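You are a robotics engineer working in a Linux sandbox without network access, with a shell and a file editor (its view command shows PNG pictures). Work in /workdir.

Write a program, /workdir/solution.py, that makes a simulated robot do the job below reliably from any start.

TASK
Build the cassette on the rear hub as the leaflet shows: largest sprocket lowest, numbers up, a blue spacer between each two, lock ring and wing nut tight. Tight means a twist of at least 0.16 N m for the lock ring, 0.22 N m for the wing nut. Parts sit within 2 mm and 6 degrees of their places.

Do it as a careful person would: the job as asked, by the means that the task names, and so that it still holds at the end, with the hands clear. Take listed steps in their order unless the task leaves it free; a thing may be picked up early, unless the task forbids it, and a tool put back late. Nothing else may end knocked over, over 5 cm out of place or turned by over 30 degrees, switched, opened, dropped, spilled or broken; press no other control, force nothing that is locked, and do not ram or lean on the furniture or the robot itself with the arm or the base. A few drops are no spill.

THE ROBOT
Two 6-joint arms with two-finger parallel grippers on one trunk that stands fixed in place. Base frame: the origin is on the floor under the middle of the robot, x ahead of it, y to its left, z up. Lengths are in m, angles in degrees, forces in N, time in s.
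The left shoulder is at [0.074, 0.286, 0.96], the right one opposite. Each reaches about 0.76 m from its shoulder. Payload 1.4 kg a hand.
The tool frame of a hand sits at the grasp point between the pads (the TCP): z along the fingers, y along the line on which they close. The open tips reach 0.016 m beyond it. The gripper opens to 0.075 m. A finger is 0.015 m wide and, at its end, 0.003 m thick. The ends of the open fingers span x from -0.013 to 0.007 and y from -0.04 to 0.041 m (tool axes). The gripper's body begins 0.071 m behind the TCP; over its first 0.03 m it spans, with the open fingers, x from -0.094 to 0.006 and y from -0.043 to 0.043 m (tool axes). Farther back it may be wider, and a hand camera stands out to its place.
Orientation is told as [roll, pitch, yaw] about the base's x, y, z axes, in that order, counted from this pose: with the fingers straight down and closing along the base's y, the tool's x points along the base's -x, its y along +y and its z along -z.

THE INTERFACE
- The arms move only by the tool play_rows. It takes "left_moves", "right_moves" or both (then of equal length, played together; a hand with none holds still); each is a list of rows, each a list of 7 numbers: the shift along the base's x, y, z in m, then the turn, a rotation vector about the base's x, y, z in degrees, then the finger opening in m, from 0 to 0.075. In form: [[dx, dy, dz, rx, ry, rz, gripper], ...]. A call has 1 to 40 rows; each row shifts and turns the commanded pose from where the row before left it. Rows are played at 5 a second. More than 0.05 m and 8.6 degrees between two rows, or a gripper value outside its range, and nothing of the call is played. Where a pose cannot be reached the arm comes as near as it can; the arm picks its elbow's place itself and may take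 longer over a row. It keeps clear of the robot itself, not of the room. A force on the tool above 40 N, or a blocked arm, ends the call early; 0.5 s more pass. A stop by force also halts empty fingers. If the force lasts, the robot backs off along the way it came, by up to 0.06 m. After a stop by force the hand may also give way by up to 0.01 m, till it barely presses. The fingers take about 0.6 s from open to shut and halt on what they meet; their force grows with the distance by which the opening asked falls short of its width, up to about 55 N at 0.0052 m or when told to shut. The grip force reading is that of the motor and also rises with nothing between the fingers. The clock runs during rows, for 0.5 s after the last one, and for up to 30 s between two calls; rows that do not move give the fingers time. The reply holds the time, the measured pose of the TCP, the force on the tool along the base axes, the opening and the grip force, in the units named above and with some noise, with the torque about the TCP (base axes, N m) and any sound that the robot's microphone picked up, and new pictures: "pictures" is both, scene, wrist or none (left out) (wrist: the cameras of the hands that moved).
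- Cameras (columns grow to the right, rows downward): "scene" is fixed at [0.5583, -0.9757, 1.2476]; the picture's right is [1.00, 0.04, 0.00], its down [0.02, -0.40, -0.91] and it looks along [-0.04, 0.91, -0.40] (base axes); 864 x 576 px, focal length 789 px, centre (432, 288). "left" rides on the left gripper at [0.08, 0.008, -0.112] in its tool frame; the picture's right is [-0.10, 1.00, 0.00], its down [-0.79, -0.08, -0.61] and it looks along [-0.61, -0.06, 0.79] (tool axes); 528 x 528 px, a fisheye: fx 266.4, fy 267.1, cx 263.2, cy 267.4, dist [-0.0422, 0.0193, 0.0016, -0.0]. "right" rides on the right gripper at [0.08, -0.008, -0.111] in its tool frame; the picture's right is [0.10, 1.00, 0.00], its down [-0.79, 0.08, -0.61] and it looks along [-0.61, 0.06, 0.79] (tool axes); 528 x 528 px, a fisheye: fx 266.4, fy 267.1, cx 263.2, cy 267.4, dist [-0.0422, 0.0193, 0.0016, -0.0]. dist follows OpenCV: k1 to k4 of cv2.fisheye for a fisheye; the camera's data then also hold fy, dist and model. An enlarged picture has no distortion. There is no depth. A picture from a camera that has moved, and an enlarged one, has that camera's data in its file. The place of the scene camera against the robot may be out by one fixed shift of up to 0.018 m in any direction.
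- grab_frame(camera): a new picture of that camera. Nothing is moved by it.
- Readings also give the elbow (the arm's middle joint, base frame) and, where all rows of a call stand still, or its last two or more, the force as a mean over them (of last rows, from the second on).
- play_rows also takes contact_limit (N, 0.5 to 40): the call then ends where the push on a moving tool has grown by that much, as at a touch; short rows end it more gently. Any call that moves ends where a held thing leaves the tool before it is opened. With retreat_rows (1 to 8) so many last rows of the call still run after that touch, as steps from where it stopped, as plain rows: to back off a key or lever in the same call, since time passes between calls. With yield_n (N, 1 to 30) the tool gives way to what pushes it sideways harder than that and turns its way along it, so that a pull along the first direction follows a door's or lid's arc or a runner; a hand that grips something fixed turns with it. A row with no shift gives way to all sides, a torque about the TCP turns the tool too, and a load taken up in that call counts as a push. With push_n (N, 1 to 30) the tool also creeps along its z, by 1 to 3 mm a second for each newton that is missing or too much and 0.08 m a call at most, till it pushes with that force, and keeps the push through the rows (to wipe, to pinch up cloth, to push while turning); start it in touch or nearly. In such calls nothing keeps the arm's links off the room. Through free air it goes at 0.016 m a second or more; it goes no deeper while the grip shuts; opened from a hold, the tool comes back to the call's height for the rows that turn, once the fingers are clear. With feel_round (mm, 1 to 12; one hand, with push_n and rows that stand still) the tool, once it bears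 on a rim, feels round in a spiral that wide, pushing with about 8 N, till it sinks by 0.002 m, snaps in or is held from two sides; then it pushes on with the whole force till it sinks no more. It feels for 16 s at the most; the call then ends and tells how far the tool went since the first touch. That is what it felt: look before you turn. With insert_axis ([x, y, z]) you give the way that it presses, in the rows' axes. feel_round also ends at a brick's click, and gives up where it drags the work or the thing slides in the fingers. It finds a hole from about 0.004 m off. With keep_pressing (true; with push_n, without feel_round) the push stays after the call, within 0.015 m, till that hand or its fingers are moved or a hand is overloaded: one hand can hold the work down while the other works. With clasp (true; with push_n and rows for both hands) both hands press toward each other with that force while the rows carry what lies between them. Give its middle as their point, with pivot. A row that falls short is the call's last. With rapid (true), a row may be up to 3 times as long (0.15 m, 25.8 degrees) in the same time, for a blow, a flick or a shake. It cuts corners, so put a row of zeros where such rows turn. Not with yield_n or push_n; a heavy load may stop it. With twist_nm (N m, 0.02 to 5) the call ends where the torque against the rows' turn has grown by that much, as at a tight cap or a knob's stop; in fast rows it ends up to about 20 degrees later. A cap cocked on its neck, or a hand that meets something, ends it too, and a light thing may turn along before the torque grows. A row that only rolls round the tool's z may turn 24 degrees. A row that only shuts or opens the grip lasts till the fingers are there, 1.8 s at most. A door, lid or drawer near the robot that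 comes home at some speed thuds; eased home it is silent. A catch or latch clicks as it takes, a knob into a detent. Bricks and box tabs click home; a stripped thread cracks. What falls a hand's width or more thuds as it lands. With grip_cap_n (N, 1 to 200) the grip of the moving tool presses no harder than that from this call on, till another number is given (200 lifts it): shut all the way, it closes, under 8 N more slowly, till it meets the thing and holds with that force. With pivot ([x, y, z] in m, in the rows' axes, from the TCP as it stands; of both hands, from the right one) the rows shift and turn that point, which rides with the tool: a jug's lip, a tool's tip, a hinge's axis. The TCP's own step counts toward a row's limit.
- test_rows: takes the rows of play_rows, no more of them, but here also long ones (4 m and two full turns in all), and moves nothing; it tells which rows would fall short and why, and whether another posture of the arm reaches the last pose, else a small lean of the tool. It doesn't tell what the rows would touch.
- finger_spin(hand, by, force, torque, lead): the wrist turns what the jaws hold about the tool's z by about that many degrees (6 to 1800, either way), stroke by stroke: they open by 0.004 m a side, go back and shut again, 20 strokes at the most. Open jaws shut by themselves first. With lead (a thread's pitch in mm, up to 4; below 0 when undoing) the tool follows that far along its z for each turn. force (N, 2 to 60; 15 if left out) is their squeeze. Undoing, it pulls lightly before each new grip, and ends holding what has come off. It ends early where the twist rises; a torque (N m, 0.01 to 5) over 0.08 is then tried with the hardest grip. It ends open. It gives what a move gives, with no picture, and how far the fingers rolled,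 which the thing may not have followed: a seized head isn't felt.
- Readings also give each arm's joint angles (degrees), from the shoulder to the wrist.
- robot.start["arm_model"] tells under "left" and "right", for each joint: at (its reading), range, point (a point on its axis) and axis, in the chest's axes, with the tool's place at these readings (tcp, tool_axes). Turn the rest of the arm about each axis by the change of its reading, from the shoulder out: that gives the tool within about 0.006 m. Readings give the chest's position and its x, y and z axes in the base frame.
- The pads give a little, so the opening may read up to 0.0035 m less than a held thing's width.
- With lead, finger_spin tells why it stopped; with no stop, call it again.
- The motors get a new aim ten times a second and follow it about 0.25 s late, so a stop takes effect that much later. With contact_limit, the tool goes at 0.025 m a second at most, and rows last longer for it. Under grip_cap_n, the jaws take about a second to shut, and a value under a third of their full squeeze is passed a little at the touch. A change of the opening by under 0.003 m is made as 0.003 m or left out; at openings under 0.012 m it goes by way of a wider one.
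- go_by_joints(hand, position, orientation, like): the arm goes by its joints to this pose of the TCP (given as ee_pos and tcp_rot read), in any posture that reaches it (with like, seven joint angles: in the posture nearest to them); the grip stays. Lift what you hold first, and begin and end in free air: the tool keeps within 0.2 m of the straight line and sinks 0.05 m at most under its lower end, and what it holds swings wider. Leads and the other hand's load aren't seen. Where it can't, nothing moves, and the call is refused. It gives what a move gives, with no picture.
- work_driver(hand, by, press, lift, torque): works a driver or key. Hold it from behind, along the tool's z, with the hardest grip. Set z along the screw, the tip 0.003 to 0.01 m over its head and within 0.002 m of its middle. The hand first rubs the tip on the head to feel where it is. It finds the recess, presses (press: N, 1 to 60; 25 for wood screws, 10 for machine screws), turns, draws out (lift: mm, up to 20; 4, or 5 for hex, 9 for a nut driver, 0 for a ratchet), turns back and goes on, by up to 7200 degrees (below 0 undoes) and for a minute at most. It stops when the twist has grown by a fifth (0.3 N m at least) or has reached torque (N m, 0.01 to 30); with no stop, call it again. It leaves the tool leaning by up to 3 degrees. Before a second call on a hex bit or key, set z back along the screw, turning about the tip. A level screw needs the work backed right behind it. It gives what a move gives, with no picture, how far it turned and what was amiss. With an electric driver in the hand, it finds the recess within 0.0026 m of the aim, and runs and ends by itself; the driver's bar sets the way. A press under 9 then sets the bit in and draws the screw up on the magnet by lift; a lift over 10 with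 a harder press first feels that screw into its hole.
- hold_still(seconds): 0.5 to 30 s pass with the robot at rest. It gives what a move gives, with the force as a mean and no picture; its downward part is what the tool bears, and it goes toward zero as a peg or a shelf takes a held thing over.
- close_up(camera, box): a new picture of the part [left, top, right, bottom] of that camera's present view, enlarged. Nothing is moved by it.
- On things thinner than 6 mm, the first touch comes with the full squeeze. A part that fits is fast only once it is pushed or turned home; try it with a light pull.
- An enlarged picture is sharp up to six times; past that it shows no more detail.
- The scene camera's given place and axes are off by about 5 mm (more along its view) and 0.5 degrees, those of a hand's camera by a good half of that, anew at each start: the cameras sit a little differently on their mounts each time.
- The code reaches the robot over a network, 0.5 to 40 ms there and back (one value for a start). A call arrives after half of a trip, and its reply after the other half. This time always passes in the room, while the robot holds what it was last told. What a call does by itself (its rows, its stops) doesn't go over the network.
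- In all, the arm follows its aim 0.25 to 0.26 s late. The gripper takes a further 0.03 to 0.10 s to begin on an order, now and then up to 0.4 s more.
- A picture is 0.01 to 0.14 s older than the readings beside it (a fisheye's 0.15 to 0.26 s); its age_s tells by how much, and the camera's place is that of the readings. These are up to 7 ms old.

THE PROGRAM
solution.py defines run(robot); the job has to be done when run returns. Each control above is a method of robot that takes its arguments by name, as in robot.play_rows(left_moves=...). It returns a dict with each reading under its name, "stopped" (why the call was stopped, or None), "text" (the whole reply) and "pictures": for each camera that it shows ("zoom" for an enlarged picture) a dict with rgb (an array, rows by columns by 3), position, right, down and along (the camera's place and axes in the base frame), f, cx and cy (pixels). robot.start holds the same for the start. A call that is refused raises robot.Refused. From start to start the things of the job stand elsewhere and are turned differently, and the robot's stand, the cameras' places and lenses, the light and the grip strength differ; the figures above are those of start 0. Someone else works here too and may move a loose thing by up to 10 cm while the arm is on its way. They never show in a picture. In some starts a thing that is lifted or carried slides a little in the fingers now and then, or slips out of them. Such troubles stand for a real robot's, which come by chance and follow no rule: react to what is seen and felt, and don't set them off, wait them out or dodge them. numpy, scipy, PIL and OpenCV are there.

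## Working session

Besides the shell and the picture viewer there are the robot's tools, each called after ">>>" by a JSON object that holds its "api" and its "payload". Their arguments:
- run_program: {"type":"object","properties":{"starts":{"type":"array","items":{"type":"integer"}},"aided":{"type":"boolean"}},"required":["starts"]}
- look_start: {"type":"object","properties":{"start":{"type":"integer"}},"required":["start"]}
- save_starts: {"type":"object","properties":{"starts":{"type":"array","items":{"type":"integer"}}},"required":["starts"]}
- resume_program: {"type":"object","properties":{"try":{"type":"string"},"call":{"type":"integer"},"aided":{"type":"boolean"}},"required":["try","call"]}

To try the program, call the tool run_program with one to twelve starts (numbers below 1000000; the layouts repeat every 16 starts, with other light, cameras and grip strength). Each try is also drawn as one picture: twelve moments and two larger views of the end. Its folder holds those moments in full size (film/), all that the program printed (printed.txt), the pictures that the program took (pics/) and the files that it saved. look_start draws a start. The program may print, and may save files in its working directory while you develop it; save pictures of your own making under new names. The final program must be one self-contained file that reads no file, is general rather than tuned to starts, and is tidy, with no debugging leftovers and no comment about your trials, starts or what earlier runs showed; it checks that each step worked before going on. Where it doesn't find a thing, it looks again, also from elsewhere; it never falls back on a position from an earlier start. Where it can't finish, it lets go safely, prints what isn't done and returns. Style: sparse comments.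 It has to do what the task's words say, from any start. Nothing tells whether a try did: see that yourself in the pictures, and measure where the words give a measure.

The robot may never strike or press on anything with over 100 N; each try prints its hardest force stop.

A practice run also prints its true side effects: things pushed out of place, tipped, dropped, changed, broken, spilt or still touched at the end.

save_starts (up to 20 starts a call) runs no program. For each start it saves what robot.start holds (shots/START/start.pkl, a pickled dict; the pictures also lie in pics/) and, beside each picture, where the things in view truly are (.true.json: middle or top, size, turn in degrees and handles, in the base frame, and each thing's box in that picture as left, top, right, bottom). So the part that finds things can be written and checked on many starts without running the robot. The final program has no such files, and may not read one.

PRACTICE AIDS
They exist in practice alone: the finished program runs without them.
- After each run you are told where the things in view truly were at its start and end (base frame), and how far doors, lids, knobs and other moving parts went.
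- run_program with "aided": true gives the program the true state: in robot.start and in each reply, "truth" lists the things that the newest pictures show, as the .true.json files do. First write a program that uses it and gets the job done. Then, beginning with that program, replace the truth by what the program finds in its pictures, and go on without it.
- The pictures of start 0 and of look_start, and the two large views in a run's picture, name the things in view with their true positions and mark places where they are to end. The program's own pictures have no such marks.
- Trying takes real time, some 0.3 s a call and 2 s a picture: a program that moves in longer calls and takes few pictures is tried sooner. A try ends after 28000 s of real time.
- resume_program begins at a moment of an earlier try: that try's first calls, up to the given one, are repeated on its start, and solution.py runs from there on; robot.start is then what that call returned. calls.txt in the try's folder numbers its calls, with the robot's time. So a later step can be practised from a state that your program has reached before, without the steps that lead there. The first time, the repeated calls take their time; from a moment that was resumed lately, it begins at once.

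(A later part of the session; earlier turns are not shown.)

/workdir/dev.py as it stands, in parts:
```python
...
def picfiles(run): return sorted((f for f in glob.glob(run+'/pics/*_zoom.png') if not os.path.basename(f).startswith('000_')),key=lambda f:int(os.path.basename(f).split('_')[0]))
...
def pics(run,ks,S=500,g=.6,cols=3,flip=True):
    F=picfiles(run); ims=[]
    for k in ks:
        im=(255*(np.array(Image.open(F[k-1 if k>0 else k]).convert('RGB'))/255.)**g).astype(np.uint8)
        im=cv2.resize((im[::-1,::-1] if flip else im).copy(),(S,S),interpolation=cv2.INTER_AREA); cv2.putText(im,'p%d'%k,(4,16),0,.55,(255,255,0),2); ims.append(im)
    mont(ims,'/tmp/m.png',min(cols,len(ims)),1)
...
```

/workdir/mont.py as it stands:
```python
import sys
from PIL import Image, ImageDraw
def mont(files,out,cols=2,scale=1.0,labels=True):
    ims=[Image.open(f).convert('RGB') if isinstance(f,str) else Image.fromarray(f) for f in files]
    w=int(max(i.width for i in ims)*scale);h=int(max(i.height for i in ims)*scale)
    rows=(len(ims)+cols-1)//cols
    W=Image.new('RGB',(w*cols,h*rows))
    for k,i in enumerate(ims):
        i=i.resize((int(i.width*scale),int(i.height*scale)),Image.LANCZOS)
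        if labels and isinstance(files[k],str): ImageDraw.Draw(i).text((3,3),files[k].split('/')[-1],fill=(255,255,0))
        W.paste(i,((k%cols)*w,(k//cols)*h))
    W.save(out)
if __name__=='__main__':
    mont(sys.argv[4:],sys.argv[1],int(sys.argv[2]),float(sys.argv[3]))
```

>>> {"api": "run_program", "payload": {"starts": [528,529,530,532,533,535,536,538,540,541,542,543]}}

```text
start 528: the program ran to its end; ended at 1950 s after 1525 calls; force stops 0; side effects: none; picture: runs/054_start528/film.png
truly, at the start (base frame, m): rear hub middle [0.544, 0.0, 0.829], turned -90.0 degrees; spoke guard middle [0.65, 0.346, 0.762], turned -88.0 degrees; thirty-two tooth sprocket middle [0.655, 0.186, 0.762], turned -88.0 degrees; spacer middle [0.535, -0.211, 0.764], turned -90.0 degrees; twenty-eight tooth sprocket middle [0.49, 0.346, 0.762], turned -88.0 degrees; spacer middle [0.535, -0.291, 0.764], turned -90.0 degrees; twenty-four tooth sprocket middle [0.489, 0.181, 0.762], turned -88.0 degrees; spacer middle [0.435, -0.126, 0.764], turned -90.0 degrees; twenty-one tooth sprocket middle [0.618, -0.137, 0.762], turned -90.0 degrees; spacer middle [0.46, -0.196, 0.764], turned -90.0 degrees; eighteen tooth sprocket middle [0.622, -0.367, 0.762], turned -90.0 degrees; spacer middle [0.468, -0.266, 0.764], turned -90.0 degrees; sixteen tooth sprocket middle [0.625, -0.255, 0.762], turned -90.0 degrees; spacer middle [0.455, -0.336, 0.764], turned -90.0 degrees; fourteen tooth sprocket middle [0.512, -0.127, 0.762], turned -90.0 degrees; spacer middle [0.388, -0.181, 0.764], turned -90.0 degrees
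truly, at the end (base frame, m): rear hub middle [0.544, 0.0, 0.829], turned -90.0 degrees; spoke guard middle [0.544, 0.0, 0.853], turned -104.0 degrees; thirty-two tooth sprocket middle [0.545, 0.002, 0.855], turned -90.0 degrees; twenty-eight tooth sprocket middle [0.545, 0.002, 0.86], turned -91.0 degrees; spacer middle [0.545, -0.001, 0.881], turned -60.0 degrees; twenty-four tooth sprocket middle [0.543, 0.001, 0.864], turned -51.0 degrees; spacer middle [0.545, 0.0, 0.862], turned -70.0 degrees; twenty-one tooth sprocket middle [0.543, 0.001, 0.869], turned -51.0 degrees; spacer middle [0.545, -0.001, 0.867], turned -70.0 degrees; eighteen tooth sprocket middle [0.543, -0.001, 0.874], turned 29.0 degrees; spacer middle [0.544, -0.001, 0.885], turned -69.0 degrees; sixteen tooth sprocket middle [0.544, 0.0, 0.878], turned -50.0 degrees; spacer middle [0.545, -0.001, 0.876], turned -51.0 degrees; fourteen tooth sprocket middle [0.545, 0.001, 0.883], turned -90.0 degrees; spacer middle [0.545, 0.0, 0.857], turned -70.0 degrees; twelve tooth sprocket middle [0.544, 0.0, 0.888], turned -52.0 degrees
The lock ring is tightened to 0.58 N m.
Stopped: no arm can bring the wing nut to the hub. Not done: wing nut

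start 529: the program ran to its end; ended at 2433 s after 1788 calls; force stops 0; side effects: none; picture: runs/054_start529/film.png
truly, at the start (base frame, m): rear hub middle [0.54, 0.05, 0.829], turned -90.0 degrees; spoke guard middle [0.581, 0.41, 0.762], turned -96.0 degrees; thirty-two tooth sprocket middle [0.564, 0.251, 0.762], turned -96.0 degrees; spacer middle [0.539, -0.162, 0.764], turned -89.0 degrees; twenty-eight tooth sprocket middle [0.423, 0.432, 0.762], turned -96.0 degrees; spacer middle [0.539, -0.242, 0.764], turned -89.0 degrees; twenty-four tooth sprocket middle [0.399, 0.269, 0.762], turned -96.0 degrees; spacer middle [0.438, -0.078, 0.764], turned -89.0 degrees; twenty-one tooth sprocket middle [0.621, -0.087, 0.762], turned -89.0 degrees; spacer middle [0.463, -0.147, 0.764], turned -89.0 degrees; eighteen tooth sprocket middle [0.627, -0.317, 0.762], turned -89.0 degrees; spacer middle [0.472, -0.217, 0.764], turned -89.0 degrees; sixteen tooth sprocket middle [0.629, -0.205, 0.762], turned -89.0 degrees; spacer middle [0.46, -0.288, 0.764], turned -89.0 degrees; fourteen tooth sprocket middle [0.515, -0.078, 0.762], turned -89.0 degrees; spacer middle [0.391, -0.133, 0.764], turned -89.0 degrees
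truly, at the end (base frame, m): rear hub middle [0.54, 0.049, 0.829], turned -90.0 degrees; spoke guard middle [0.54, 0.049, 0.853], turned -104.0 degrees; thirty-two tooth sprocket middle [0.54, 0.051, 0.855], turned -90.0 degrees; twenty-eight tooth sprocket middle [0.54, 0.051, 0.86], turned -90.0 degrees; spacer middle [0.541, 0.049, 0.885], turned -49.0 degrees; twenty-four tooth sprocket middle [0.54, 0.051, 0.864], turned -90.0 degrees; spacer middle [0.54, 0.049, 0.872], turned -82.0 degrees; twenty-one tooth sprocket middle [0.539, 0.049, 0.869], turned -11.0 degrees; spacer middle [0.54, 0.048, 0.867], turned -68.0 degrees; eighteen tooth sprocket middle [0.539, 0.049, 0.874], turned -11.0 degrees; spacer middle [0.541, 0.049, 0.862], turned -60.0 degrees; sixteen tooth sprocket middle [0.54, 0.05, 0.878], turned -90.0 degrees; spacer middle [0.54, 0.049, 0.881], turned -50.0 degrees; fourteen tooth sprocket middle [0.54, 0.05, 0.883], turned -88.0 degrees; spacer middle [0.54, 0.049, 0.857], turned -70.0 degrees; twelve tooth sprocket middle [0.54, 0.05, 0.888], turned -49.0 degrees
The lock ring is tightened to 0.36 N m.
The wing nut is tightened to 0.44 N m.
The cassette is built.

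start 530: the program ran to its end; ended at 2109 s after 1616 calls; force stops 0; side effects: none; picture: runs/054_start530/film.png
truly, at the start (base frame, m): rear hub middle [0.49, 0.2, 0.829], turned -90.0 degrees; spoke guard middle [0.584, 0.533, 0.762], turned -89.0 degrees; thirty-two tooth sprocket middle [0.587, 0.373, 0.762], turned -89.0 degrees; spacer middle [0.485, -0.011, 0.764], turned -90.0 degrees; twenty-eight tooth sprocket middle [0.425, 0.536, 0.762], turned -89.0 degrees; spacer middle [0.485, -0.091, 0.764], turned -90.0 degrees; twenty-four tooth sprocket middle [0.421, 0.37, 0.762], turned -89.0 degrees; spacer middle [0.385, 0.074, 0.764], turned -90.0 degrees; twenty-one tooth sprocket middle [0.568, 0.063, 0.762], turned -90.0 degrees; spacer middle [0.41, 0.004, 0.764], turned -90.0 degrees; eighteen tooth sprocket middle [0.572, -0.167, 0.762], turned -90.0 degrees; spacer middle [0.418, -0.066, 0.764], turned -90.0 degrees; sixteen tooth sprocket middle [0.575, -0.055, 0.762], turned -90.0 degrees; spacer middle [0.405, -0.136, 0.764], turned -90.0 degrees; fourteen tooth sprocket middle [0.462, 0.073, 0.762], turned -90.0 degrees; spacer middle [0.338, 0.019, 0.764], turned -90.0 degrees
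truly, at the end (base frame, m): rear hub middle [0.488, 0.199, 0.829], turned -92.0 degrees; spoke guard middle [0.488, 0.199, 0.853], turned -100.0 degrees; thirty-two tooth sprocket middle [0.49, 0.199, 0.855], turned -172.0 degrees; spacer middle [0.488, 0.198, 0.885], turned -63.0 degrees; twenty-eight tooth sprocket middle [0.489, 0.2, 0.86], turned -132.0 degrees; spacer middle [0.488, 0.198, 0.881], turned -64.0 degrees; twenty-four tooth sprocket middle [0.49, 0.199, 0.864], turned -172.0 degrees; spacer middle [0.488, 0.198, 0.857], turned -74.0 degrees; twenty-one tooth sprocket middle [0.489, 0.2, 0.869], turned -132.0 degrees; spacer middle [0.488, 0.198, 0.872], turned -64.0 degrees; eighteen tooth sprocket middle [0.487, 0.199, 0.874], turned -52.0 degrees; spacer middle [0.488, 0.198, 0.876], turned -54.0 degrees; sixteen tooth sprocket middle [0.488, 0.2, 0.878], turned -93.0 degrees; spacer middle [0.488, 0.198, 0.867], turned -53.0 degrees; fourteen tooth sprocket middle [0.488, 0.2, 0.883], turned -92.0 degrees; spacer middle [0.488, 0.198, 0.862], turned -54.0 degrees
The lock ring is tightened to 0.42 N m.
The wing nut is tightened to 0.51 N m.
The cassette is built.

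start 532: the program ran to its end; ended at 2107 s after 1576 calls; force stops 0; side effects: none; picture: runs/054_start532/film.png
truly, at the start (base frame, m): rear hub middle [0.44, 0.15, 0.829], turned -90.0 degrees; spoke guard middle [0.491, 0.475, 0.762], turned -92.0 degrees; thirty-two tooth sprocket middle [0.487, 0.315, 0.762], turned -92.0 degrees; spacer middle [0.435, -0.061, 0.764], turned -90.0 degrees; twenty-eight tooth sprocket middle [0.332, 0.484, 0.762], turned -92.0 degrees; spacer middle [0.435, -0.141, 0.764], turned -90.0 degrees; twenty-four tooth sprocket middle [0.321, 0.319, 0.762], turned -92.0 degrees; spacer middle [0.335, 0.024, 0.764], turned -90.0 degrees; twenty-one tooth sprocket middle [0.518, 0.013, 0.762], turned -90.0 degrees; spacer middle [0.36, -0.046, 0.764], turned -90.0 degrees; eighteen tooth sprocket middle [0.522, -0.217, 0.762], turned -90.0 degrees; spacer middle [0.368, -0.116, 0.764], turned -90.0 degrees; sixteen tooth sprocket middle [0.525, -0.105, 0.762], turned -90.0 degrees; spacer middle [0.355, -0.186, 0.764], turned -90.0 degrees; fourteen tooth sprocket middle [0.412, 0.023, 0.762], turned -90.0 degrees; spacer middle [0.288, -0.031, 0.764], turned -90.0 degrees
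truly, at the end (base frame, m): rear hub middle [0.44, 0.15, 0.829], turned -90.0 degrees; spoke guard middle [0.44, 0.15, 0.853], turned -104.0 degrees; thirty-two tooth sprocket middle [0.44, 0.152, 0.855], turned -89.0 degrees; spacer middle [0.441, 0.15, 0.885], turned -70.0 degrees; twenty-eight tooth sprocket middle [0.441, 0.151, 0.86], turned -129.0 degrees; spacer middle [0.44, 0.149, 0.867], turned -61.0 degrees; twenty-four tooth sprocket middle [0.439, 0.151, 0.864], turned -50.0 degrees; spacer middle [0.44, 0.15, 0.876], turned -61.0 degrees; twenty-one tooth sprocket middle [0.44, 0.151, 0.869], turned -90.0 degrees; spacer middle [0.44, 0.15, 0.881], turned -60.0 degrees; eighteen tooth sprocket middle [0.439, 0.15, 0.874], turned -11.0 degrees; spacer middle [0.441, 0.15, 0.862], turned -49.0 degrees; sixteen tooth sprocket middle [0.439, 0.151, 0.878], turned -50.0 degrees; spacer middle [0.441, 0.15, 0.872], turned -50.0 degrees; fourteen tooth sprocket middle [0.441, 0.15, 0.883], turned -170.0 degrees; spacer middle [0.44, 0.15, 0.857], turned -60.0 degrees
The lock ring is tightened to 0.45 N m.
The wing nut is tightened to 0.43 N m.
The cassette is built.

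start 533: the program ran to its end; ended at 2128 s after 1589 calls; force stops 0; side effects: none; picture: runs/054_start533/film.png
truly, at the start (base frame, m): rear hub middle [0.438, 0.152, 0.829], turned -88.0 degrees; spoke guard middle [0.568, 0.498, 0.762], turned -90.0 degrees; thirty-two tooth sprocket middle [0.569, 0.338, 0.762], turned -90.0 degrees; spacer middle [0.435, -0.061, 0.764], turned -90.0 degrees; twenty-eight tooth sprocket middle [0.41, 0.503, 0.762], turned -90.0 degrees; spacer middle [0.435, -0.141, 0.764], turned -90.0 degrees; twenty-four tooth sprocket middle [0.403, 0.338, 0.762], turned -90.0 degrees; spacer middle [0.335, 0.024, 0.764], turned -90.0 degrees; twenty-one tooth sprocket middle [0.518, 0.013, 0.762], turned -90.0 degrees; spacer middle [0.36, -0.046, 0.764], turned -90.0 degrees; eighteen tooth sprocket middle [0.522, -0.217, 0.762], turned -90.0 degrees; spacer middle [0.368, -0.116, 0.764], turned -90.0 degrees; sixteen tooth sprocket middle [0.525, -0.105, 0.762], turned -90.0 degrees; spacer middle [0.355, -0.186, 0.764], turned -90.0 degrees; fourteen tooth sprocket middle [0.412, 0.023, 0.762], turned -90.0 degrees; spacer middle [0.288, -0.031, 0.764], turned -90.0 degrees
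truly, at the end (base frame, m): rear hub middle [0.438, 0.152, 0.829], turned -89.0 degrees; spoke guard middle [0.439, 0.152, 0.853], turned -106.0 degrees; thirty-two tooth sprocket middle [0.438, 0.154, 0.855], turned -88.0 degrees; spacer middle [0.439, 0.151, 0.872], turned -68.0 degrees; twenty-eight tooth sprocket middle [0.438, 0.153, 0.86], turned -88.0 degrees; spacer middle [0.439, 0.151, 0.862], turned -59.0 degrees; twenty-four tooth sprocket middle [0.438, 0.153, 0.864], turned -88.0 degrees; spacer middle [0.439, 0.151, 0.885], turned -68.0 degrees; twenty-one tooth sprocket middle [0.438, 0.153, 0.869], turned -88.0 degrees; spacer middle [0.439, 0.151, 0.876], turned -57.0 degrees; eighteen tooth sprocket middle [0.437, 0.152, 0.874], turned -9.0 degrees; spacer middle [0.439, 0.151, 0.857], turned -59.0 degrees; sixteen tooth sprocket middle [0.438, 0.152, 0.878], turned -47.0 degrees; spacer middle [0.439, 0.152, 0.867], turned -48.0 degrees; fourteen tooth sprocket middle [0.439, 0.152, 0.883], turned -168.0 degrees; spacer middle [0.439, 0.151, 0.881], turned -59.0 degrees
The lock ring is tightened to 0.36 N m.
The wing nut is tightened to 0.45 N m.
The cassette is built.

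start 535: the program ran to its end; ended at 2110 s after 1598 calls; force stops 0; side effects: none; picture: runs/054_start535/film.png
truly, at the start (base frame, m): rear hub middle [0.39, 0.15, 0.829], turned -90.0 degrees; spoke guard middle [0.429, 0.489, 0.762], turned -99.0 degrees; thirty-two tooth sprocket middle [0.406, 0.331, 0.762], turned -99.0 degrees; spacer middle [0.424, -0.062, 0.764], turned -92.0 degrees; twenty-eight tooth sprocket middle [0.272, 0.517, 0.762], turned -99.0 degrees; spacer middle [0.421, -0.142, 0.764], turned -92.0 degrees; twenty-four tooth sprocket middle [0.241, 0.355, 0.762], turned -99.0 degrees; spacer middle [0.327, 0.026, 0.764], turned -92.0 degrees; twenty-one tooth sprocket middle [0.509, 0.009, 0.762], turned -92.0 degrees; spacer middle [0.349, -0.045, 0.764], turned -92.0 degrees; eighteen tooth sprocket middle [0.506, -0.221, 0.762], turned -92.0 degrees; spacer middle [0.355, -0.115, 0.764], turned -92.0 degrees; sixteen tooth sprocket middle [0.512, -0.109, 0.762], turned -92.0 degrees; spacer middle [0.34, -0.184, 0.764], turned -92.0 degrees; fourteen tooth sprocket middle [0.403, 0.022, 0.762], turned -92.0 degrees; spacer middle [0.278, -0.027, 0.764], turned -92.0 degrees
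truly, at the end (base frame, m): rear hub middle [0.39, 0.15, 0.829], turned -90.0 degrees; spoke guard middle [0.39, 0.15, 0.853], turned -115.0 degrees; thirty-two tooth sprocket middle [0.39, 0.152, 0.855], turned -89.0 degrees; spacer middle [0.39, 0.15, 0.885], turned -63.0 degrees; twenty-eight tooth sprocket middle [0.392, 0.15, 0.86], turned -169.0 degrees; spacer middle [0.39, 0.149, 0.881], turned -64.0 degrees; twenty-four tooth sprocket middle [0.389, 0.15, 0.864], turned -10.0 degrees; spacer middle [0.39, 0.15, 0.862], turned -93.0 degrees; twenty-one tooth sprocket middle [0.39, 0.151, 0.869], turned -90.0 degrees; spacer middle [0.39, 0.149, 0.876], turned -63.0 degrees; eighteen tooth sprocket middle [0.389, 0.151, 0.874], turned -10.0 degrees; spacer middle [0.39, 0.149, 0.867], turned -62.0 degrees; sixteen tooth sprocket middle [0.39, 0.151, 0.878], turned -49.0 degrees; spacer middle [0.391, 0.15, 0.872], turned -52.0 degrees; fourteen tooth sprocket middle [0.39, 0.151, 0.883], turned -90.0 degrees; spacer middle [0.39, 0.149, 0.857], turned -62.0 degrees
The lock ring is tightened to 0.38 N m.
The wing nut is tightened to 0.44 N m.
The cassette is built.

start 536: the program ran to its end; ended at 2144 s after 1625 calls; force stops 0; side effects: none; picture: runs/054_start536/film.png
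truly, at the start (base frame, m): rear hub middle [0.44, 0.15, 0.829], turned -90.0 degrees; spoke guard middle [0.501, 0.504, 0.762], turned -86.0 degrees; thirty-two tooth sprocket middle [0.514, 0.345, 0.762], turned -86.0 degrees; spacer middle [0.428, -0.067, 0.764], turned -89.0 degrees; twenty-eight tooth sprocket middle [0.342, 0.497, 0.762], turned -86.0 degrees; spacer middle [0.429, -0.147, 0.764], turned -89.0 degrees; twenty-four tooth sprocket middle [0.348, 0.332, 0.762], turned -86.0 degrees; spacer middle [0.327, 0.017, 0.764], turned -89.0 degrees; twenty-one tooth sprocket middle [0.51, 0.008, 0.762], turned -89.0 degrees; spacer middle [0.353, -0.053, 0.764], turned -89.0 degrees; eighteen tooth sprocket middle [0.516, -0.222, 0.762], turned -89.0 degrees; spacer middle [0.361, -0.122, 0.764], turned -89.0 degrees; sixteen tooth sprocket middle [0.518, -0.11, 0.762], turned -89.0 degrees; spacer middle [0.349, -0.193, 0.764], turned -89.0 degrees; fourteen tooth sprocket middle [0.404, 0.017, 0.762], turned -89.0 degrees; spacer middle [0.28, -0.038, 0.764], turned -89.0 degrees
truly, at the end (base frame, m): rear hub middle [0.44, 0.15, 0.829], turned -90.0 degrees; spoke guard middle [0.44, 0.15, 0.853], turned -102.0 degrees; thirty-two tooth sprocket middle [0.44, 0.152, 0.855], turned -91.0 degrees; spacer middle [0.44, 0.149, 0.885], turned -105.0 degrees; twenty-eight tooth sprocket middle [0.441, 0.151, 0.86], turned -129.0 degrees; spacer middle [0.441, 0.149, 0.872], turned -61.0 degrees; twenty-four tooth sprocket middle [0.44, 0.151, 0.864], turned -89.0 degrees; spacer middle [0.44, 0.149, 0.881], turned -59.0 degrees; twenty-one tooth sprocket middle [0.44, 0.151, 0.869], turned -90.0 degrees; spacer middle [0.44, 0.149, 0.867], turned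 -58.0 degrees; eighteen tooth sprocket middle [0.439, 0.15, 0.874], turned -10.0 degrees; spacer middle [0.44, 0.149, 0.876], turned -60.0 degrees; sixteen tooth sprocket middle [0.439, 0.151, 0.878], turned -50.0 degrees; spacer middle [0.441, 0.15, 0.862], turned -49.0 degrees; fourteen tooth sprocket middle [0.44, 0.151, 0.883], turned -130.0 degrees; spacer middle [0.44, 0.15, 0.857], turned -60.0 degrees
The lock ring is tightened to 0.45 N m.
The wing nut is tightened to 0.43 N m.
The cassette is built.

start 538: the program ran to its end; ended at 2387 s after 1769 calls; force stops 0; side effects: none; picture: runs/054_start538/film.png
truly, at the start (base frame, m): rear hub middle [0.54, 0.05, 0.829], turned -90.0 degrees; spoke guard middle [0.589, 0.382, 0.762], turned -88.0 degrees; thirty-two tooth sprocket middle [0.595, 0.222, 0.762], turned -88.0 degrees; spacer middle [0.522, -0.163, 0.764], turned -91.0 degrees; twenty-eight tooth sprocket middle [0.43, 0.382, 0.762], turned -88.0 degrees; spacer middle [0.52, -0.243, 0.764], turned -91.0 degrees; twenty-four tooth sprocket middle [0.429, 0.217, 0.762], turned -88.0 degrees; spacer middle [0.424, -0.076, 0.764], turned -91.0 degrees; twenty-one tooth sprocket middle [0.607, -0.091, 0.762], turned -91.0 degrees; spacer middle [0.447, -0.146, 0.764], turned -91.0 degrees; eighteen tooth sprocket middle [0.605, -0.321, 0.762], turned -91.0 degrees; spacer middle [0.454, -0.217, 0.764], turned -91.0 degrees; sixteen tooth sprocket middle [0.611, -0.21, 0.762], turned -91.0 degrees; spacer middle [0.439, -0.286, 0.764], turned -91.0 degrees; fourteen tooth sprocket middle [0.501, -0.079, 0.762], turned -91.0 degrees; spacer middle [0.376, -0.13, 0.764], turned -91.0 degrees
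truly, at the end (base frame, m): rear hub middle [0.54, 0.05, 0.829], turned -90.0 degrees; spoke guard middle [0.54, 0.05, 0.853], turned -106.0 degrees; thirty-two tooth sprocket middle [0.539, 0.051, 0.855], turned -51.0 degrees; twenty-eight tooth sprocket middle [0.54, 0.052, 0.86], turned -91.0 degrees; spacer middle [0.54, 0.049, 0.885], turned -62.0 degrees; twenty-four tooth sprocket middle [0.539, 0.051, 0.864], turned -51.0 degrees; twenty-one tooth sprocket middle [0.539, 0.05, 0.869], turned -11.0 degrees; spacer middle [0.541, 0.049, 0.867], turned -73.0 degrees; eighteen tooth sprocket middle [0.539, 0.05, 0.874], turned -11.0 degrees; spacer middle [0.54, 0.049, 0.876], turned -62.0 degrees; sixteen tooth sprocket middle [0.54, 0.051, 0.878], turned -91.0 degrees; spacer middle [0.54, 0.049, 0.881], turned -53.0 degrees; fourteen tooth sprocket middle [0.54, 0.05, 0.883], turned -90.0 degrees; spacer middle [0.54, 0.049, 0.857], turned -72.0 degrees; twelve tooth sprocket middle [0.539, 0.05, 0.888], turned -51.0 degrees; axle sleeve middle [0.54, 0.05, 0.894], turned 174.0 degrees
The lock ring is tightened to 0.40 N m.
The wing nut is tightened to 0.44 N m.
The cassette is built.

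start 540: the program ran to its end; ended at 2585 s after 1884 calls; force stops 0; side effects: none; picture: runs/054_start540/film.png
truly, at the start (base frame, m): rear hub middle [0.54, 0.05, 0.829], turned -90.0 degrees; spoke guard middle [0.565, 0.408, 0.762], turned -90.0 degrees; thirty-two tooth sprocket middle [0.567, 0.249, 0.762], turned -90.0 degrees; spacer middle [0.535, -0.161, 0.764], turned -90.0 degrees; twenty-eight tooth sprocket middle [0.406, 0.413, 0.762], turned -90.0 degrees; spacer middle [0.535, -0.241, 0.764], turned -90.0 degrees; twenty-four tooth sprocket middle [0.401, 0.248, 0.762], turned -90.0 degrees; spacer middle [0.435, -0.076, 0.764], turned -90.0 degrees; twenty-one tooth sprocket middle [0.618, -0.087, 0.762], turned -90.0 degrees; spacer middle [0.46, -0.146, 0.764], turned -90.0 degrees; eighteen tooth sprocket middle [0.622, -0.317, 0.762], turned -90.0 degrees; spacer middle [0.468, -0.216, 0.764], turned -90.0 degrees; sixteen tooth sprocket middle [0.625, -0.205, 0.762], turned -90.0 degrees; spacer middle [0.455, -0.286, 0.764], turned -90.0 degrees; fourteen tooth sprocket middle [0.512, -0.077, 0.762], turned -90.0 degrees; spacer middle [0.388, -0.131, 0.764], turned -90.0 degrees
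truly, at the end (base frame, m): rear hub middle [0.54, 0.05, 0.829], turned -90.0 degrees; spoke guard middle [0.54, 0.05, 0.853], turned -98.0 degrees; thirty-two tooth sprocket middle [0.539, 0.051, 0.855], turned -50.0 degrees; twenty-eight tooth sprocket middle [0.54, 0.051, 0.86], turned -91.0 degrees; spacer middle [0.54, 0.049, 0.885], turned -69.0 degrees; twenty-four tooth sprocket middle [0.54, 0.051, 0.864], turned -91.0 degrees; twenty-one tooth sprocket middle [0.539, 0.05, 0.869], turned -11.0 degrees; spacer middle [0.54, 0.049, 0.867], turned -85.0 degrees; eighteen tooth sprocket middle [0.539, 0.05, 0.874], turned -11.0 degrees; spacer middle [0.54, 0.049, 0.876], turned -61.0 degrees; sixteen tooth sprocket middle [0.54, 0.051, 0.878], turned -90.0 degrees; spacer middle [0.541, 0.049, 0.881], turned -51.0 degrees; fourteen tooth sprocket middle [0.54, 0.05, 0.883], turned -90.0 degrees; spacer middle [0.54, 0.049, 0.857], turned -82.0 degrees; twelve tooth sprocket middle [0.54, 0.05, 0.888], turned -52.0 degrees; axle sleeve middle [0.54, 0.05, 0.894], turned -20.0 degrees
The lock ring is tightened to 0.46 N m.
The wing nut is tightened to 0.46 N m.
The cassette is built.

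start 541: the program ran to its end; ended at 2544 s after 1891 calls; force stops 0; side effects: none; picture: runs/054_start541/film.png
truly, at the start (base frame, m): rear hub middle [0.49, 0.05, 0.829], turned -90.0 degrees; spoke guard middle [0.599, 0.39, 0.762], turned -84.0 degrees; thirty-two tooth sprocket middle [0.615, 0.231, 0.762], turned -84.0 degrees; spacer middle [0.496, -0.159, 0.764], turned -90.0 degrees; twenty-eight tooth sprocket middle [0.44, 0.379, 0.762], turned -84.0 degrees; spacer middle [0.496, -0.239, 0.764], turned -90.0 degrees; twenty-four tooth sprocket middle [0.45, 0.214, 0.762], turned -84.0 degrees; spacer middle [0.395, -0.074, 0.764], turned -90.0 degrees; twenty-one tooth sprocket middle [0.578, -0.085, 0.762], turned -90.0 degrees; spacer middle [0.42, -0.144, 0.764], turned -90.0 degrees; eighteen tooth sprocket middle [0.583, -0.315, 0.762], turned -90.0 degrees; spacer middle [0.429, -0.214, 0.764], turned -90.0 degrees; sixteen tooth sprocket middle [0.586, -0.203, 0.762], turned -90.0 degrees; spacer middle [0.416, -0.284, 0.764], turned -90.0 degrees; fourteen tooth sprocket middle [0.472, -0.076, 0.762], turned -90.0 degrees; spacer middle [0.348, -0.13, 0.764], turned -90.0 degrees
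truly, at the end (base frame, m): rear hub middle [0.489, 0.049, 0.829], turned -89.0 degrees; spoke guard middle [0.489, 0.048, 0.853], turned -89.0 degrees; thirty-two tooth sprocket middle [0.489, 0.05, 0.855], turned -89.0 degrees; spacer middle [0.489, 0.048, 0.876], turned -70.0 degrees; twenty-eight tooth sprocket middle [0.489, 0.05, 0.86], turned -90.0 degrees; spacer middle [0.489, 0.048, 0.885], turned -61.0 degrees; twenty-four tooth sprocket middle [0.488, 0.049, 0.864], turned -49.0 degrees; spacer middle [0.489, 0.048, 0.862], turned -71.0 degrees; twenty-one tooth sprocket middle [0.487, 0.049, 0.869], turned -9.0 degrees; spacer middle [0.489, 0.048, 0.867], turned -70.0 degrees; eighteen tooth sprocket middle [0.488, 0.048, 0.874], turned -9.0 degrees; spacer middle [0.489, 0.048, 0.872], turned -59.0 degrees; sixteen tooth sprocket middle [0.489, 0.05, 0.878], turned -89.0 degrees; spacer middle [0.489, 0.048, 0.881], turned -49.0 degrees; fourteen tooth sprocket middle [0.489, 0.049, 0.883], turned -89.0 degrees; spacer middle [0.489, 0.048, 0.857], turned -69.0 degrees
The lock ring is tightened to 0.39 N m.
The wing nut is tightened to 0.59 N m.
The cassette is built.

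start 542: the program ran to its end; ended at 2441 s after 1791 calls; force stops 0; side effects: none; picture: runs/054_start542/film.png
truly, at the start (base frame, m): rear hub middle [0.537, 0.052, 0.829], turned -92.0 degrees; spoke guard middle [0.563, 0.388, 0.762], turned -89.0 degrees; thirty-two tooth sprocket middle [0.567, 0.229, 0.762], turned -89.0 degrees; spacer middle [0.535, -0.161, 0.764], turned -90.0 degrees; twenty-eight tooth sprocket middle [0.403, 0.389, 0.762], turned -89.0 degrees; spacer middle [0.535, -0.241, 0.764], turned -90.0 degrees; twenty-four tooth sprocket middle [0.402, 0.224, 0.762], turned -89.0 degrees; spacer middle [0.435, -0.076, 0.764], turned -90.0 degrees; twenty-one tooth sprocket middle [0.618, -0.087, 0.762], turned -90.0 degrees; spacer middle [0.46, -0.146, 0.764], turned -90.0 degrees; eighteen tooth sprocket middle [0.622, -0.317, 0.762], turned -90.0 degrees; spacer middle [0.468, -0.216, 0.764], turned -90.0 degrees; sixteen tooth sprocket middle [0.625, -0.205, 0.762], turned -90.0 degrees; spacer middle [0.455, -0.286, 0.764], turned -90.0 degrees; fourteen tooth sprocket middle [0.512, -0.077, 0.762], turned -90.0 degrees; spacer middle [0.388, -0.131, 0.764], turned -90.0 degrees
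truly, at the end (base frame, m): rear hub middle [0.537, 0.052, 0.829], turned -92.0 degrees; spoke guard middle [0.536, 0.052, 0.853], turned -91.0 degrees; thirty-two tooth sprocket middle [0.535, 0.054, 0.855], turned -52.0 degrees; spacer middle [0.536, 0.051, 0.867], turned -72.0 degrees; twenty-eight tooth sprocket middle [0.537, 0.054, 0.86], turned -92.0 degrees; spacer middle [0.537, 0.052, 0.881], turned -62.0 degrees; twenty-four tooth sprocket middle [0.536, 0.053, 0.864], turned -53.0 degrees; spacer middle [0.537, 0.051, 0.862], turned -72.0 degrees; twenty-one tooth sprocket middle [0.535, 0.052, 0.869], turned -12.0 degrees; spacer middle [0.537, 0.051, 0.872], turned -72.0 degrees; eighteen tooth sprocket middle [0.535, 0.052, 0.874], turned 28.0 degrees; spacer middle [0.537, 0.052, 0.876], turned -62.0 degrees; sixteen tooth sprocket middle [0.536, 0.053, 0.878], turned -52.0 degrees; spacer middle [0.537, 0.052, 0.885], turned -52.0 degrees; fourteen tooth sprocket middle [0.537, 0.053, 0.883], turned -92.0 degrees; spacer middle [0.537, 0.052, 0.857], turned -72.0 degrees
The lock ring is tightened to 0.54 N m.
The wing nut is tightened to 0.43 N m.
The cassette is built.

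start 543: the program ran to its end; ended at 2203 s after 1661 calls; force stops 0; side effects: none; picture: runs/054_start543/film.png
truly, at the start (base frame, m): rear hub middle [0.49, 0.2, 0.829], turned -90.0 degrees; spoke guard middle [0.517, 0.523, 0.762], turned -92.0 degrees; thirty-two tooth sprocket middle [0.513, 0.363, 0.762], turned -92.0 degrees; spacer middle [0.485, -0.011, 0.764], turned -90.0 degrees; twenty-eight tooth sprocket middle [0.359, 0.533, 0.762], turned -92.0 degrees; spacer middle [0.485, -0.091, 0.764], turned -90.0 degrees; twenty-four tooth sprocket middle [0.347, 0.368, 0.762], turned -92.0 degrees; spacer middle [0.385, 0.074, 0.764], turned -90.0 degrees; twenty-one tooth sprocket middle [0.568, 0.063, 0.762], turned -90.0 degrees; spacer middle [0.41, 0.004, 0.764], turned -90.0 degrees; eighteen tooth sprocket middle [0.572, -0.167, 0.762], turned -90.0 degrees; spacer middle [0.418, -0.066, 0.764], turned -90.0 degrees; sixteen tooth sprocket middle [0.575, -0.055, 0.762], turned -90.0 degrees; spacer middle [0.405, -0.136, 0.764], turned -90.0 degrees; fourteen tooth sprocket middle [0.462, 0.073, 0.762], turned -90.0 degrees; spacer middle [0.338, 0.019, 0.764], turned -90.0 degrees
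truly, at the end (base frame, m): rear hub middle [0.49, 0.197, 0.829], turned -92.0 degrees; spoke guard middle [0.49, 0.197, 0.853], turned -113.0 degrees; thirty-two tooth sprocket middle [0.493, 0.197, 0.855], turned -172.0 degrees; spacer middle [0.49, 0.197, 0.885], turned -61.0 degrees; twenty-eight tooth sprocket middle [0.492, 0.197, 0.86], turned -171.0 degrees; spacer middle [0.491, 0.197, 0.881], turned -61.0 degrees; twenty-four tooth sprocket middle [0.491, 0.199, 0.864], turned -132.0 degrees; spacer middle [0.491, 0.196, 0.857], turned -72.0 degrees; twenty-one tooth sprocket middle [0.491, 0.198, 0.869], turned -133.0 degrees; spacer middle [0.491, 0.197, 0.862], turned -62.0 degrees; eighteen tooth sprocket middle [0.489, 0.198, 0.874], turned -52.0 degrees; spacer middle [0.491, 0.197, 0.872], turned -54.0 degrees; sixteen tooth sprocket middle [0.491, 0.198, 0.878], turned -92.0 degrees; spacer middle [0.491, 0.197, 0.876], turned -51.0 degrees; fourteen tooth sprocket middle [0.491, 0.198, 0.883], turned -131.0 degrees; spacer middle [0.491, 0.196, 0.867], turned -62.0 degrees
The lock ring is tightened to 0.48 N m.
The wing nut is tightened to 0.49 N m.
The cassette is built.
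```

```bash
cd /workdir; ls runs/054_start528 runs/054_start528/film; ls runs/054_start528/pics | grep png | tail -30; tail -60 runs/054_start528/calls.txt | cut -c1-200
```

```text
runs/054_start528:
calls.txt
film
film.png
pics
printed.txt
solution.py

runs/054_start528/film:
00_0s.png
01_44s.png
02_89s.png
03_187s.png
04_299s.png
05_459s.png
06_639s.png
07_787s.png
08_973s.png
09_1336s.png
10_1647s.png
11_1950s.png
852_zoom.png
859_zoom.png
864_zoom.png
869_zoom.png
873_zoom.png
883_zoom.png
886_zoom.png
892_zoom.png
896_zoom.png
900_zoom.png
903_zoom.png
907_zoom.png
908_zoom.png
911_zoom.png
918_zoom.png
922_zoom.png
926_zoom.png
931_zoom.png
934_zoom.png
939_zoom.png
946_zoom.png
951_zoom.png
955_zoom.png
959_zoom.png
966_zoom.png
977_zoom.png
982_zoom.png
986_zoom.png
992_zoom.png
996_zoom.png
1466 1885.7 s play_rows
1467 1886.4 s play_rows
1468 1887.6 s play_rows
1469 1888.3 s play_rows
1470 1889.7 s play_rows
1471 1890.4 s play_rows
1472 1890.5 s close_up
1473 1892.2 s play_rows
1474 1897.1 s play_rows
1475 1897.8 s play_rows
1476 1898.6 s play_rows
1477 1898.6 s close_up
1478 1900.5 s play_rows
1479 1901.3 s play_rows
1480 1902.0 s play_rows
1481 1902.1 s close_up
1482 1903.1 s play_rows
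1483 1903.9 s play_rows
1484 1903.9 s close_up
1485 1904.9 s play_rows
1486 1905.7 s play_rows
1487 1906.4 s play_rows
1488 1907.2 s play_rows
1489 1907.9 s play_rows
1490 1908.0 s close_up
1491 1910.6 s play_rows
1492 1911.6 s play_rows
1493 1913.7 s play_rows
1494 1914.9 s play_rows
1495 1916.4 s play_rows
1496 1920.3 s play_rows
1497 1921.0 s play_rows
1498 1921.8 s play_rows
1499 1921.8 s close_up
1500 1921.9 s close_up
1501 1922.0 s close_up
1502 1922.0 s close_up
1503 1922.1 s close_up
1504 1926.5 s play_rows
1505 1928.0 s play_rows
1506 1929.0 s play_rows
1507 1929.8 s play_rows
1508 1929.8 s close_up
1509 1929.9 s close_up
1510 1929.9 s close_up
1511 1930.0 s close_up
1512 1930.1 s close_up
1513 1934.6 s play_rows
1514 1936.1 s play_rows
1515 1937.1 s play_rows
1516 1937.8 s play_rows
1517 1937.9 s close_up
1518 1937.9 s close_up
1519 1938.0 s close_up
1520 1938.1 s close_up
1521 1938.1 s close_up
1522 1942.4 s play_rows
1523 1944.0 s play_rows
1524 1947.9 s play_rows
1525 1949.7 s play_rows
```

View /workdir/runs/054_start528/film.png

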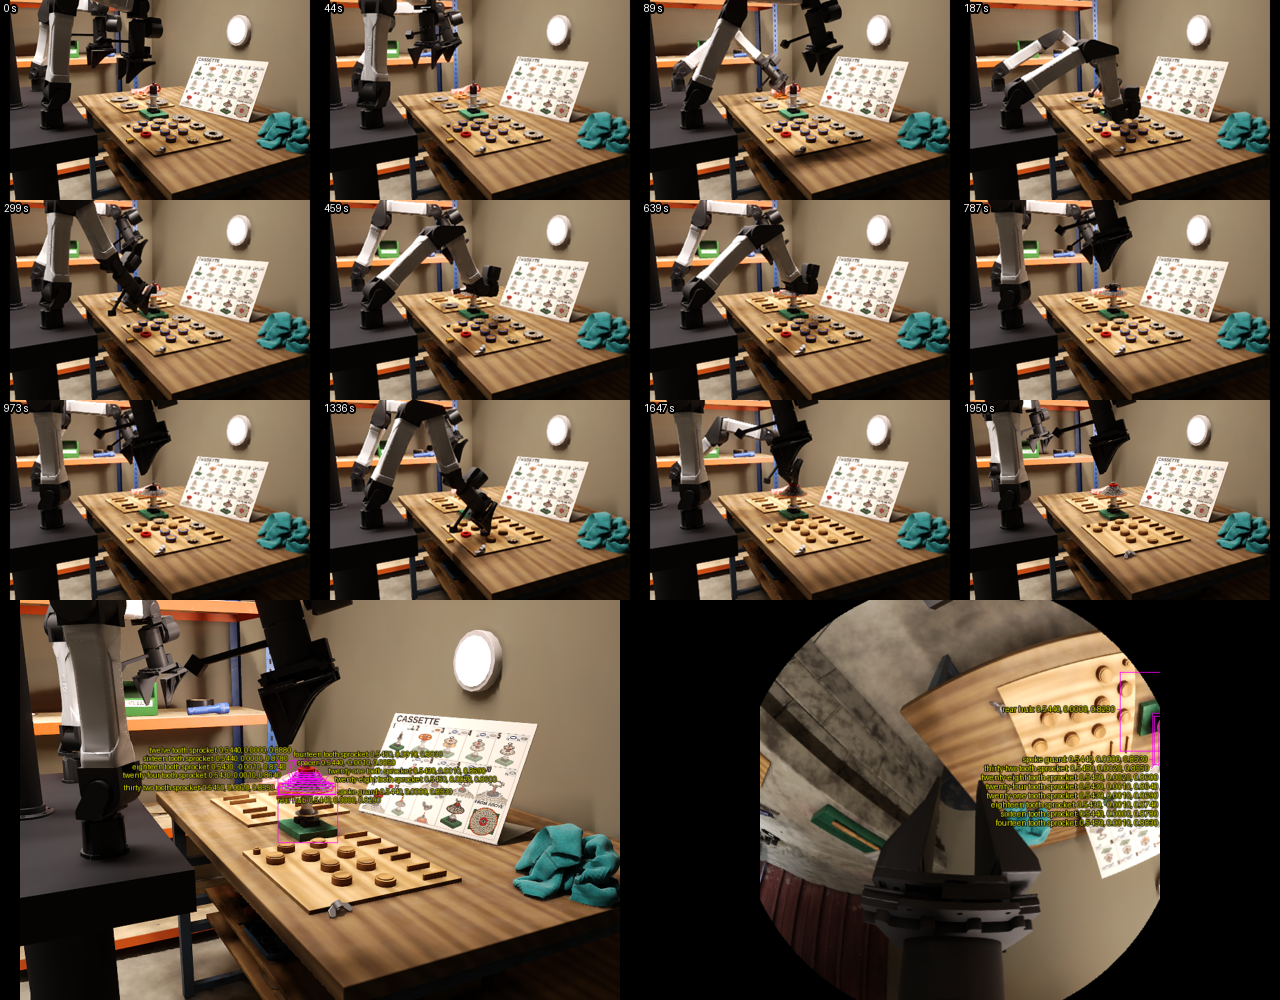

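```bash
cd /workdir && ls runs/054_start528/pics | grep png | sed 's/_.*//' | sort -n | tail -45 | tr '\n' ' '; sed -n '/^def pics/,/^def /p' dev.py; sed -n '1425,1500p' runs/054_start528/calls.txt | awk '{printf "%s %s %s; ", $1,$2,$4}'
```

```text
1392 1399 1406 1414 1420 1425 1428 1443 1449 1452 1456 1462 1467 1473 1476 1483 1494 1498 1501 1507 1513 1518 1522 1525 1531 1542 1547 1551 1554 1560 1570 1571 1572 1573 1574 1579 1580 1581 1582 1583 1588 1589 1590 1591 1592 def pics(run,ks,S=500,g=.6,cols=3,flip=True):
    F=picfiles(run); ims=[]
    for k in ks:
        im=(255*(np.array(Image.open(F[k-1 if k>0 else k]).convert('RGB'))/255.)**g).astype(np.uint8)
        im=cv2.resize((im[::-1,::-1] if flip else im).copy(),(S,S),interpolation=cv2.INTER_AREA); cv2.putText(im,'p%d'%k,(4,16),0,.55,(255,255,0),2); ims.append(im)
    mont(ims,'/tmp/m.png',min(cols,len(ims)),1)
def pairs(run,ks,where='seated'):
1425 1840.0 play_rows; 1426 1842.6 play_rows; 1427 1843.3 play_rows; 1428 1843.4 close_up; 1429 1844.6 play_rows; 1430 1845.3 play_rows; 1431 1845.4 close_up; 1432 1846.2 play_rows; 1433 1848.1 play_rows; 1434 1850.0 play_rows; 1435 1852.0 play_rows; 1436 1852.7 play_rows; 1437 1852.8 close_up; 1438 1853.5 play_rows; 1439 1854.3 play_rows; 1440 1855.0 play_rows; 1441 1855.8 play_rows; 1442 1856.5 play_rows; 1443 1856.6 close_up; 1444 1858.3 play_rows; 1445 1859.9 play_rows; 1446 1860.6 play_rows; 1447 1861.4 play_rows; 1448 1861.4 close_up; 1449 1863.9 play_rows; 1450 1864.6 play_rows; 1451 1865.3 play_rows; 1452 1865.4 close_up; 1453 1867.3 play_rows; 1454 1868.1 play_rows; 1455 1868.1 close_up; 1456 1869.8 play_rows; 1457 1871.7 play_rows; 1458 1876.7 play_rows; 1459 1877.5 play_rows; 1460 1878.2 play_rows; 1461 1878.2 close_up; 1462 1879.5 play_rows; 1463 1881.5 play_rows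; 1464 1883.4 play_rows; 1465 1884.5 play_rows; 1466 1885.7 play_rows; 1467 1886.4 play_rows; 1468 1887.6 play_rows; 1469 1888.3 play_rows; 1470 1889.7 play_rows; 1471 1890.4 play_rows; 1472 1890.5 close_up; 1473 1892.2 play_rows; 1474 1897.1 play_rows; 1475 1897.8 play_rows; 1476 1898.6 play_rows; 1477 1898.6 close_up; 1478 1900.5 play_rows; 1479 1901.3 play_rows; 1480 1902.0 play_rows; 1481 1902.1 close_up; 1482 1903.1 play_rows; 1483 1903.9 play_rows; 1484 1903.9 close_up; 1485 1904.9 play_rows; 1486 1905.7 play_rows; 1487 1906.4 play_rows; 1488 1907.2 play_rows; 1489 1907.9 play_rows; 1490 1908.0 close_up; 1491 1910.6 play_rows; 1492 1911.6 play_rows; 1493 1913.7 play_rows; 1494 1914.9 play_rows; 1495 1916.4 play_rows; 1496 1920.3 play_rows; 1497 1921.0 play_rows; 1498 1921.8 play_rows; 1499 1921.8 close_up; 1500 1921.9 close_up; 
```

```bash
cd /workdir && cat > /tmp/f.py <<'E'
from dev import *
pics('runs/054_start528' if 'runs' not in str(picfiles.__code__.co_consts) else '054_start528',[-21,-20,-19,-18,-17,-16,-15,-14,-11,-10,-5,-1],S=400,cols=4,g=.8)
E
timeout 100 python3 - < /tmp/f.py
```

```text
(no output)
```

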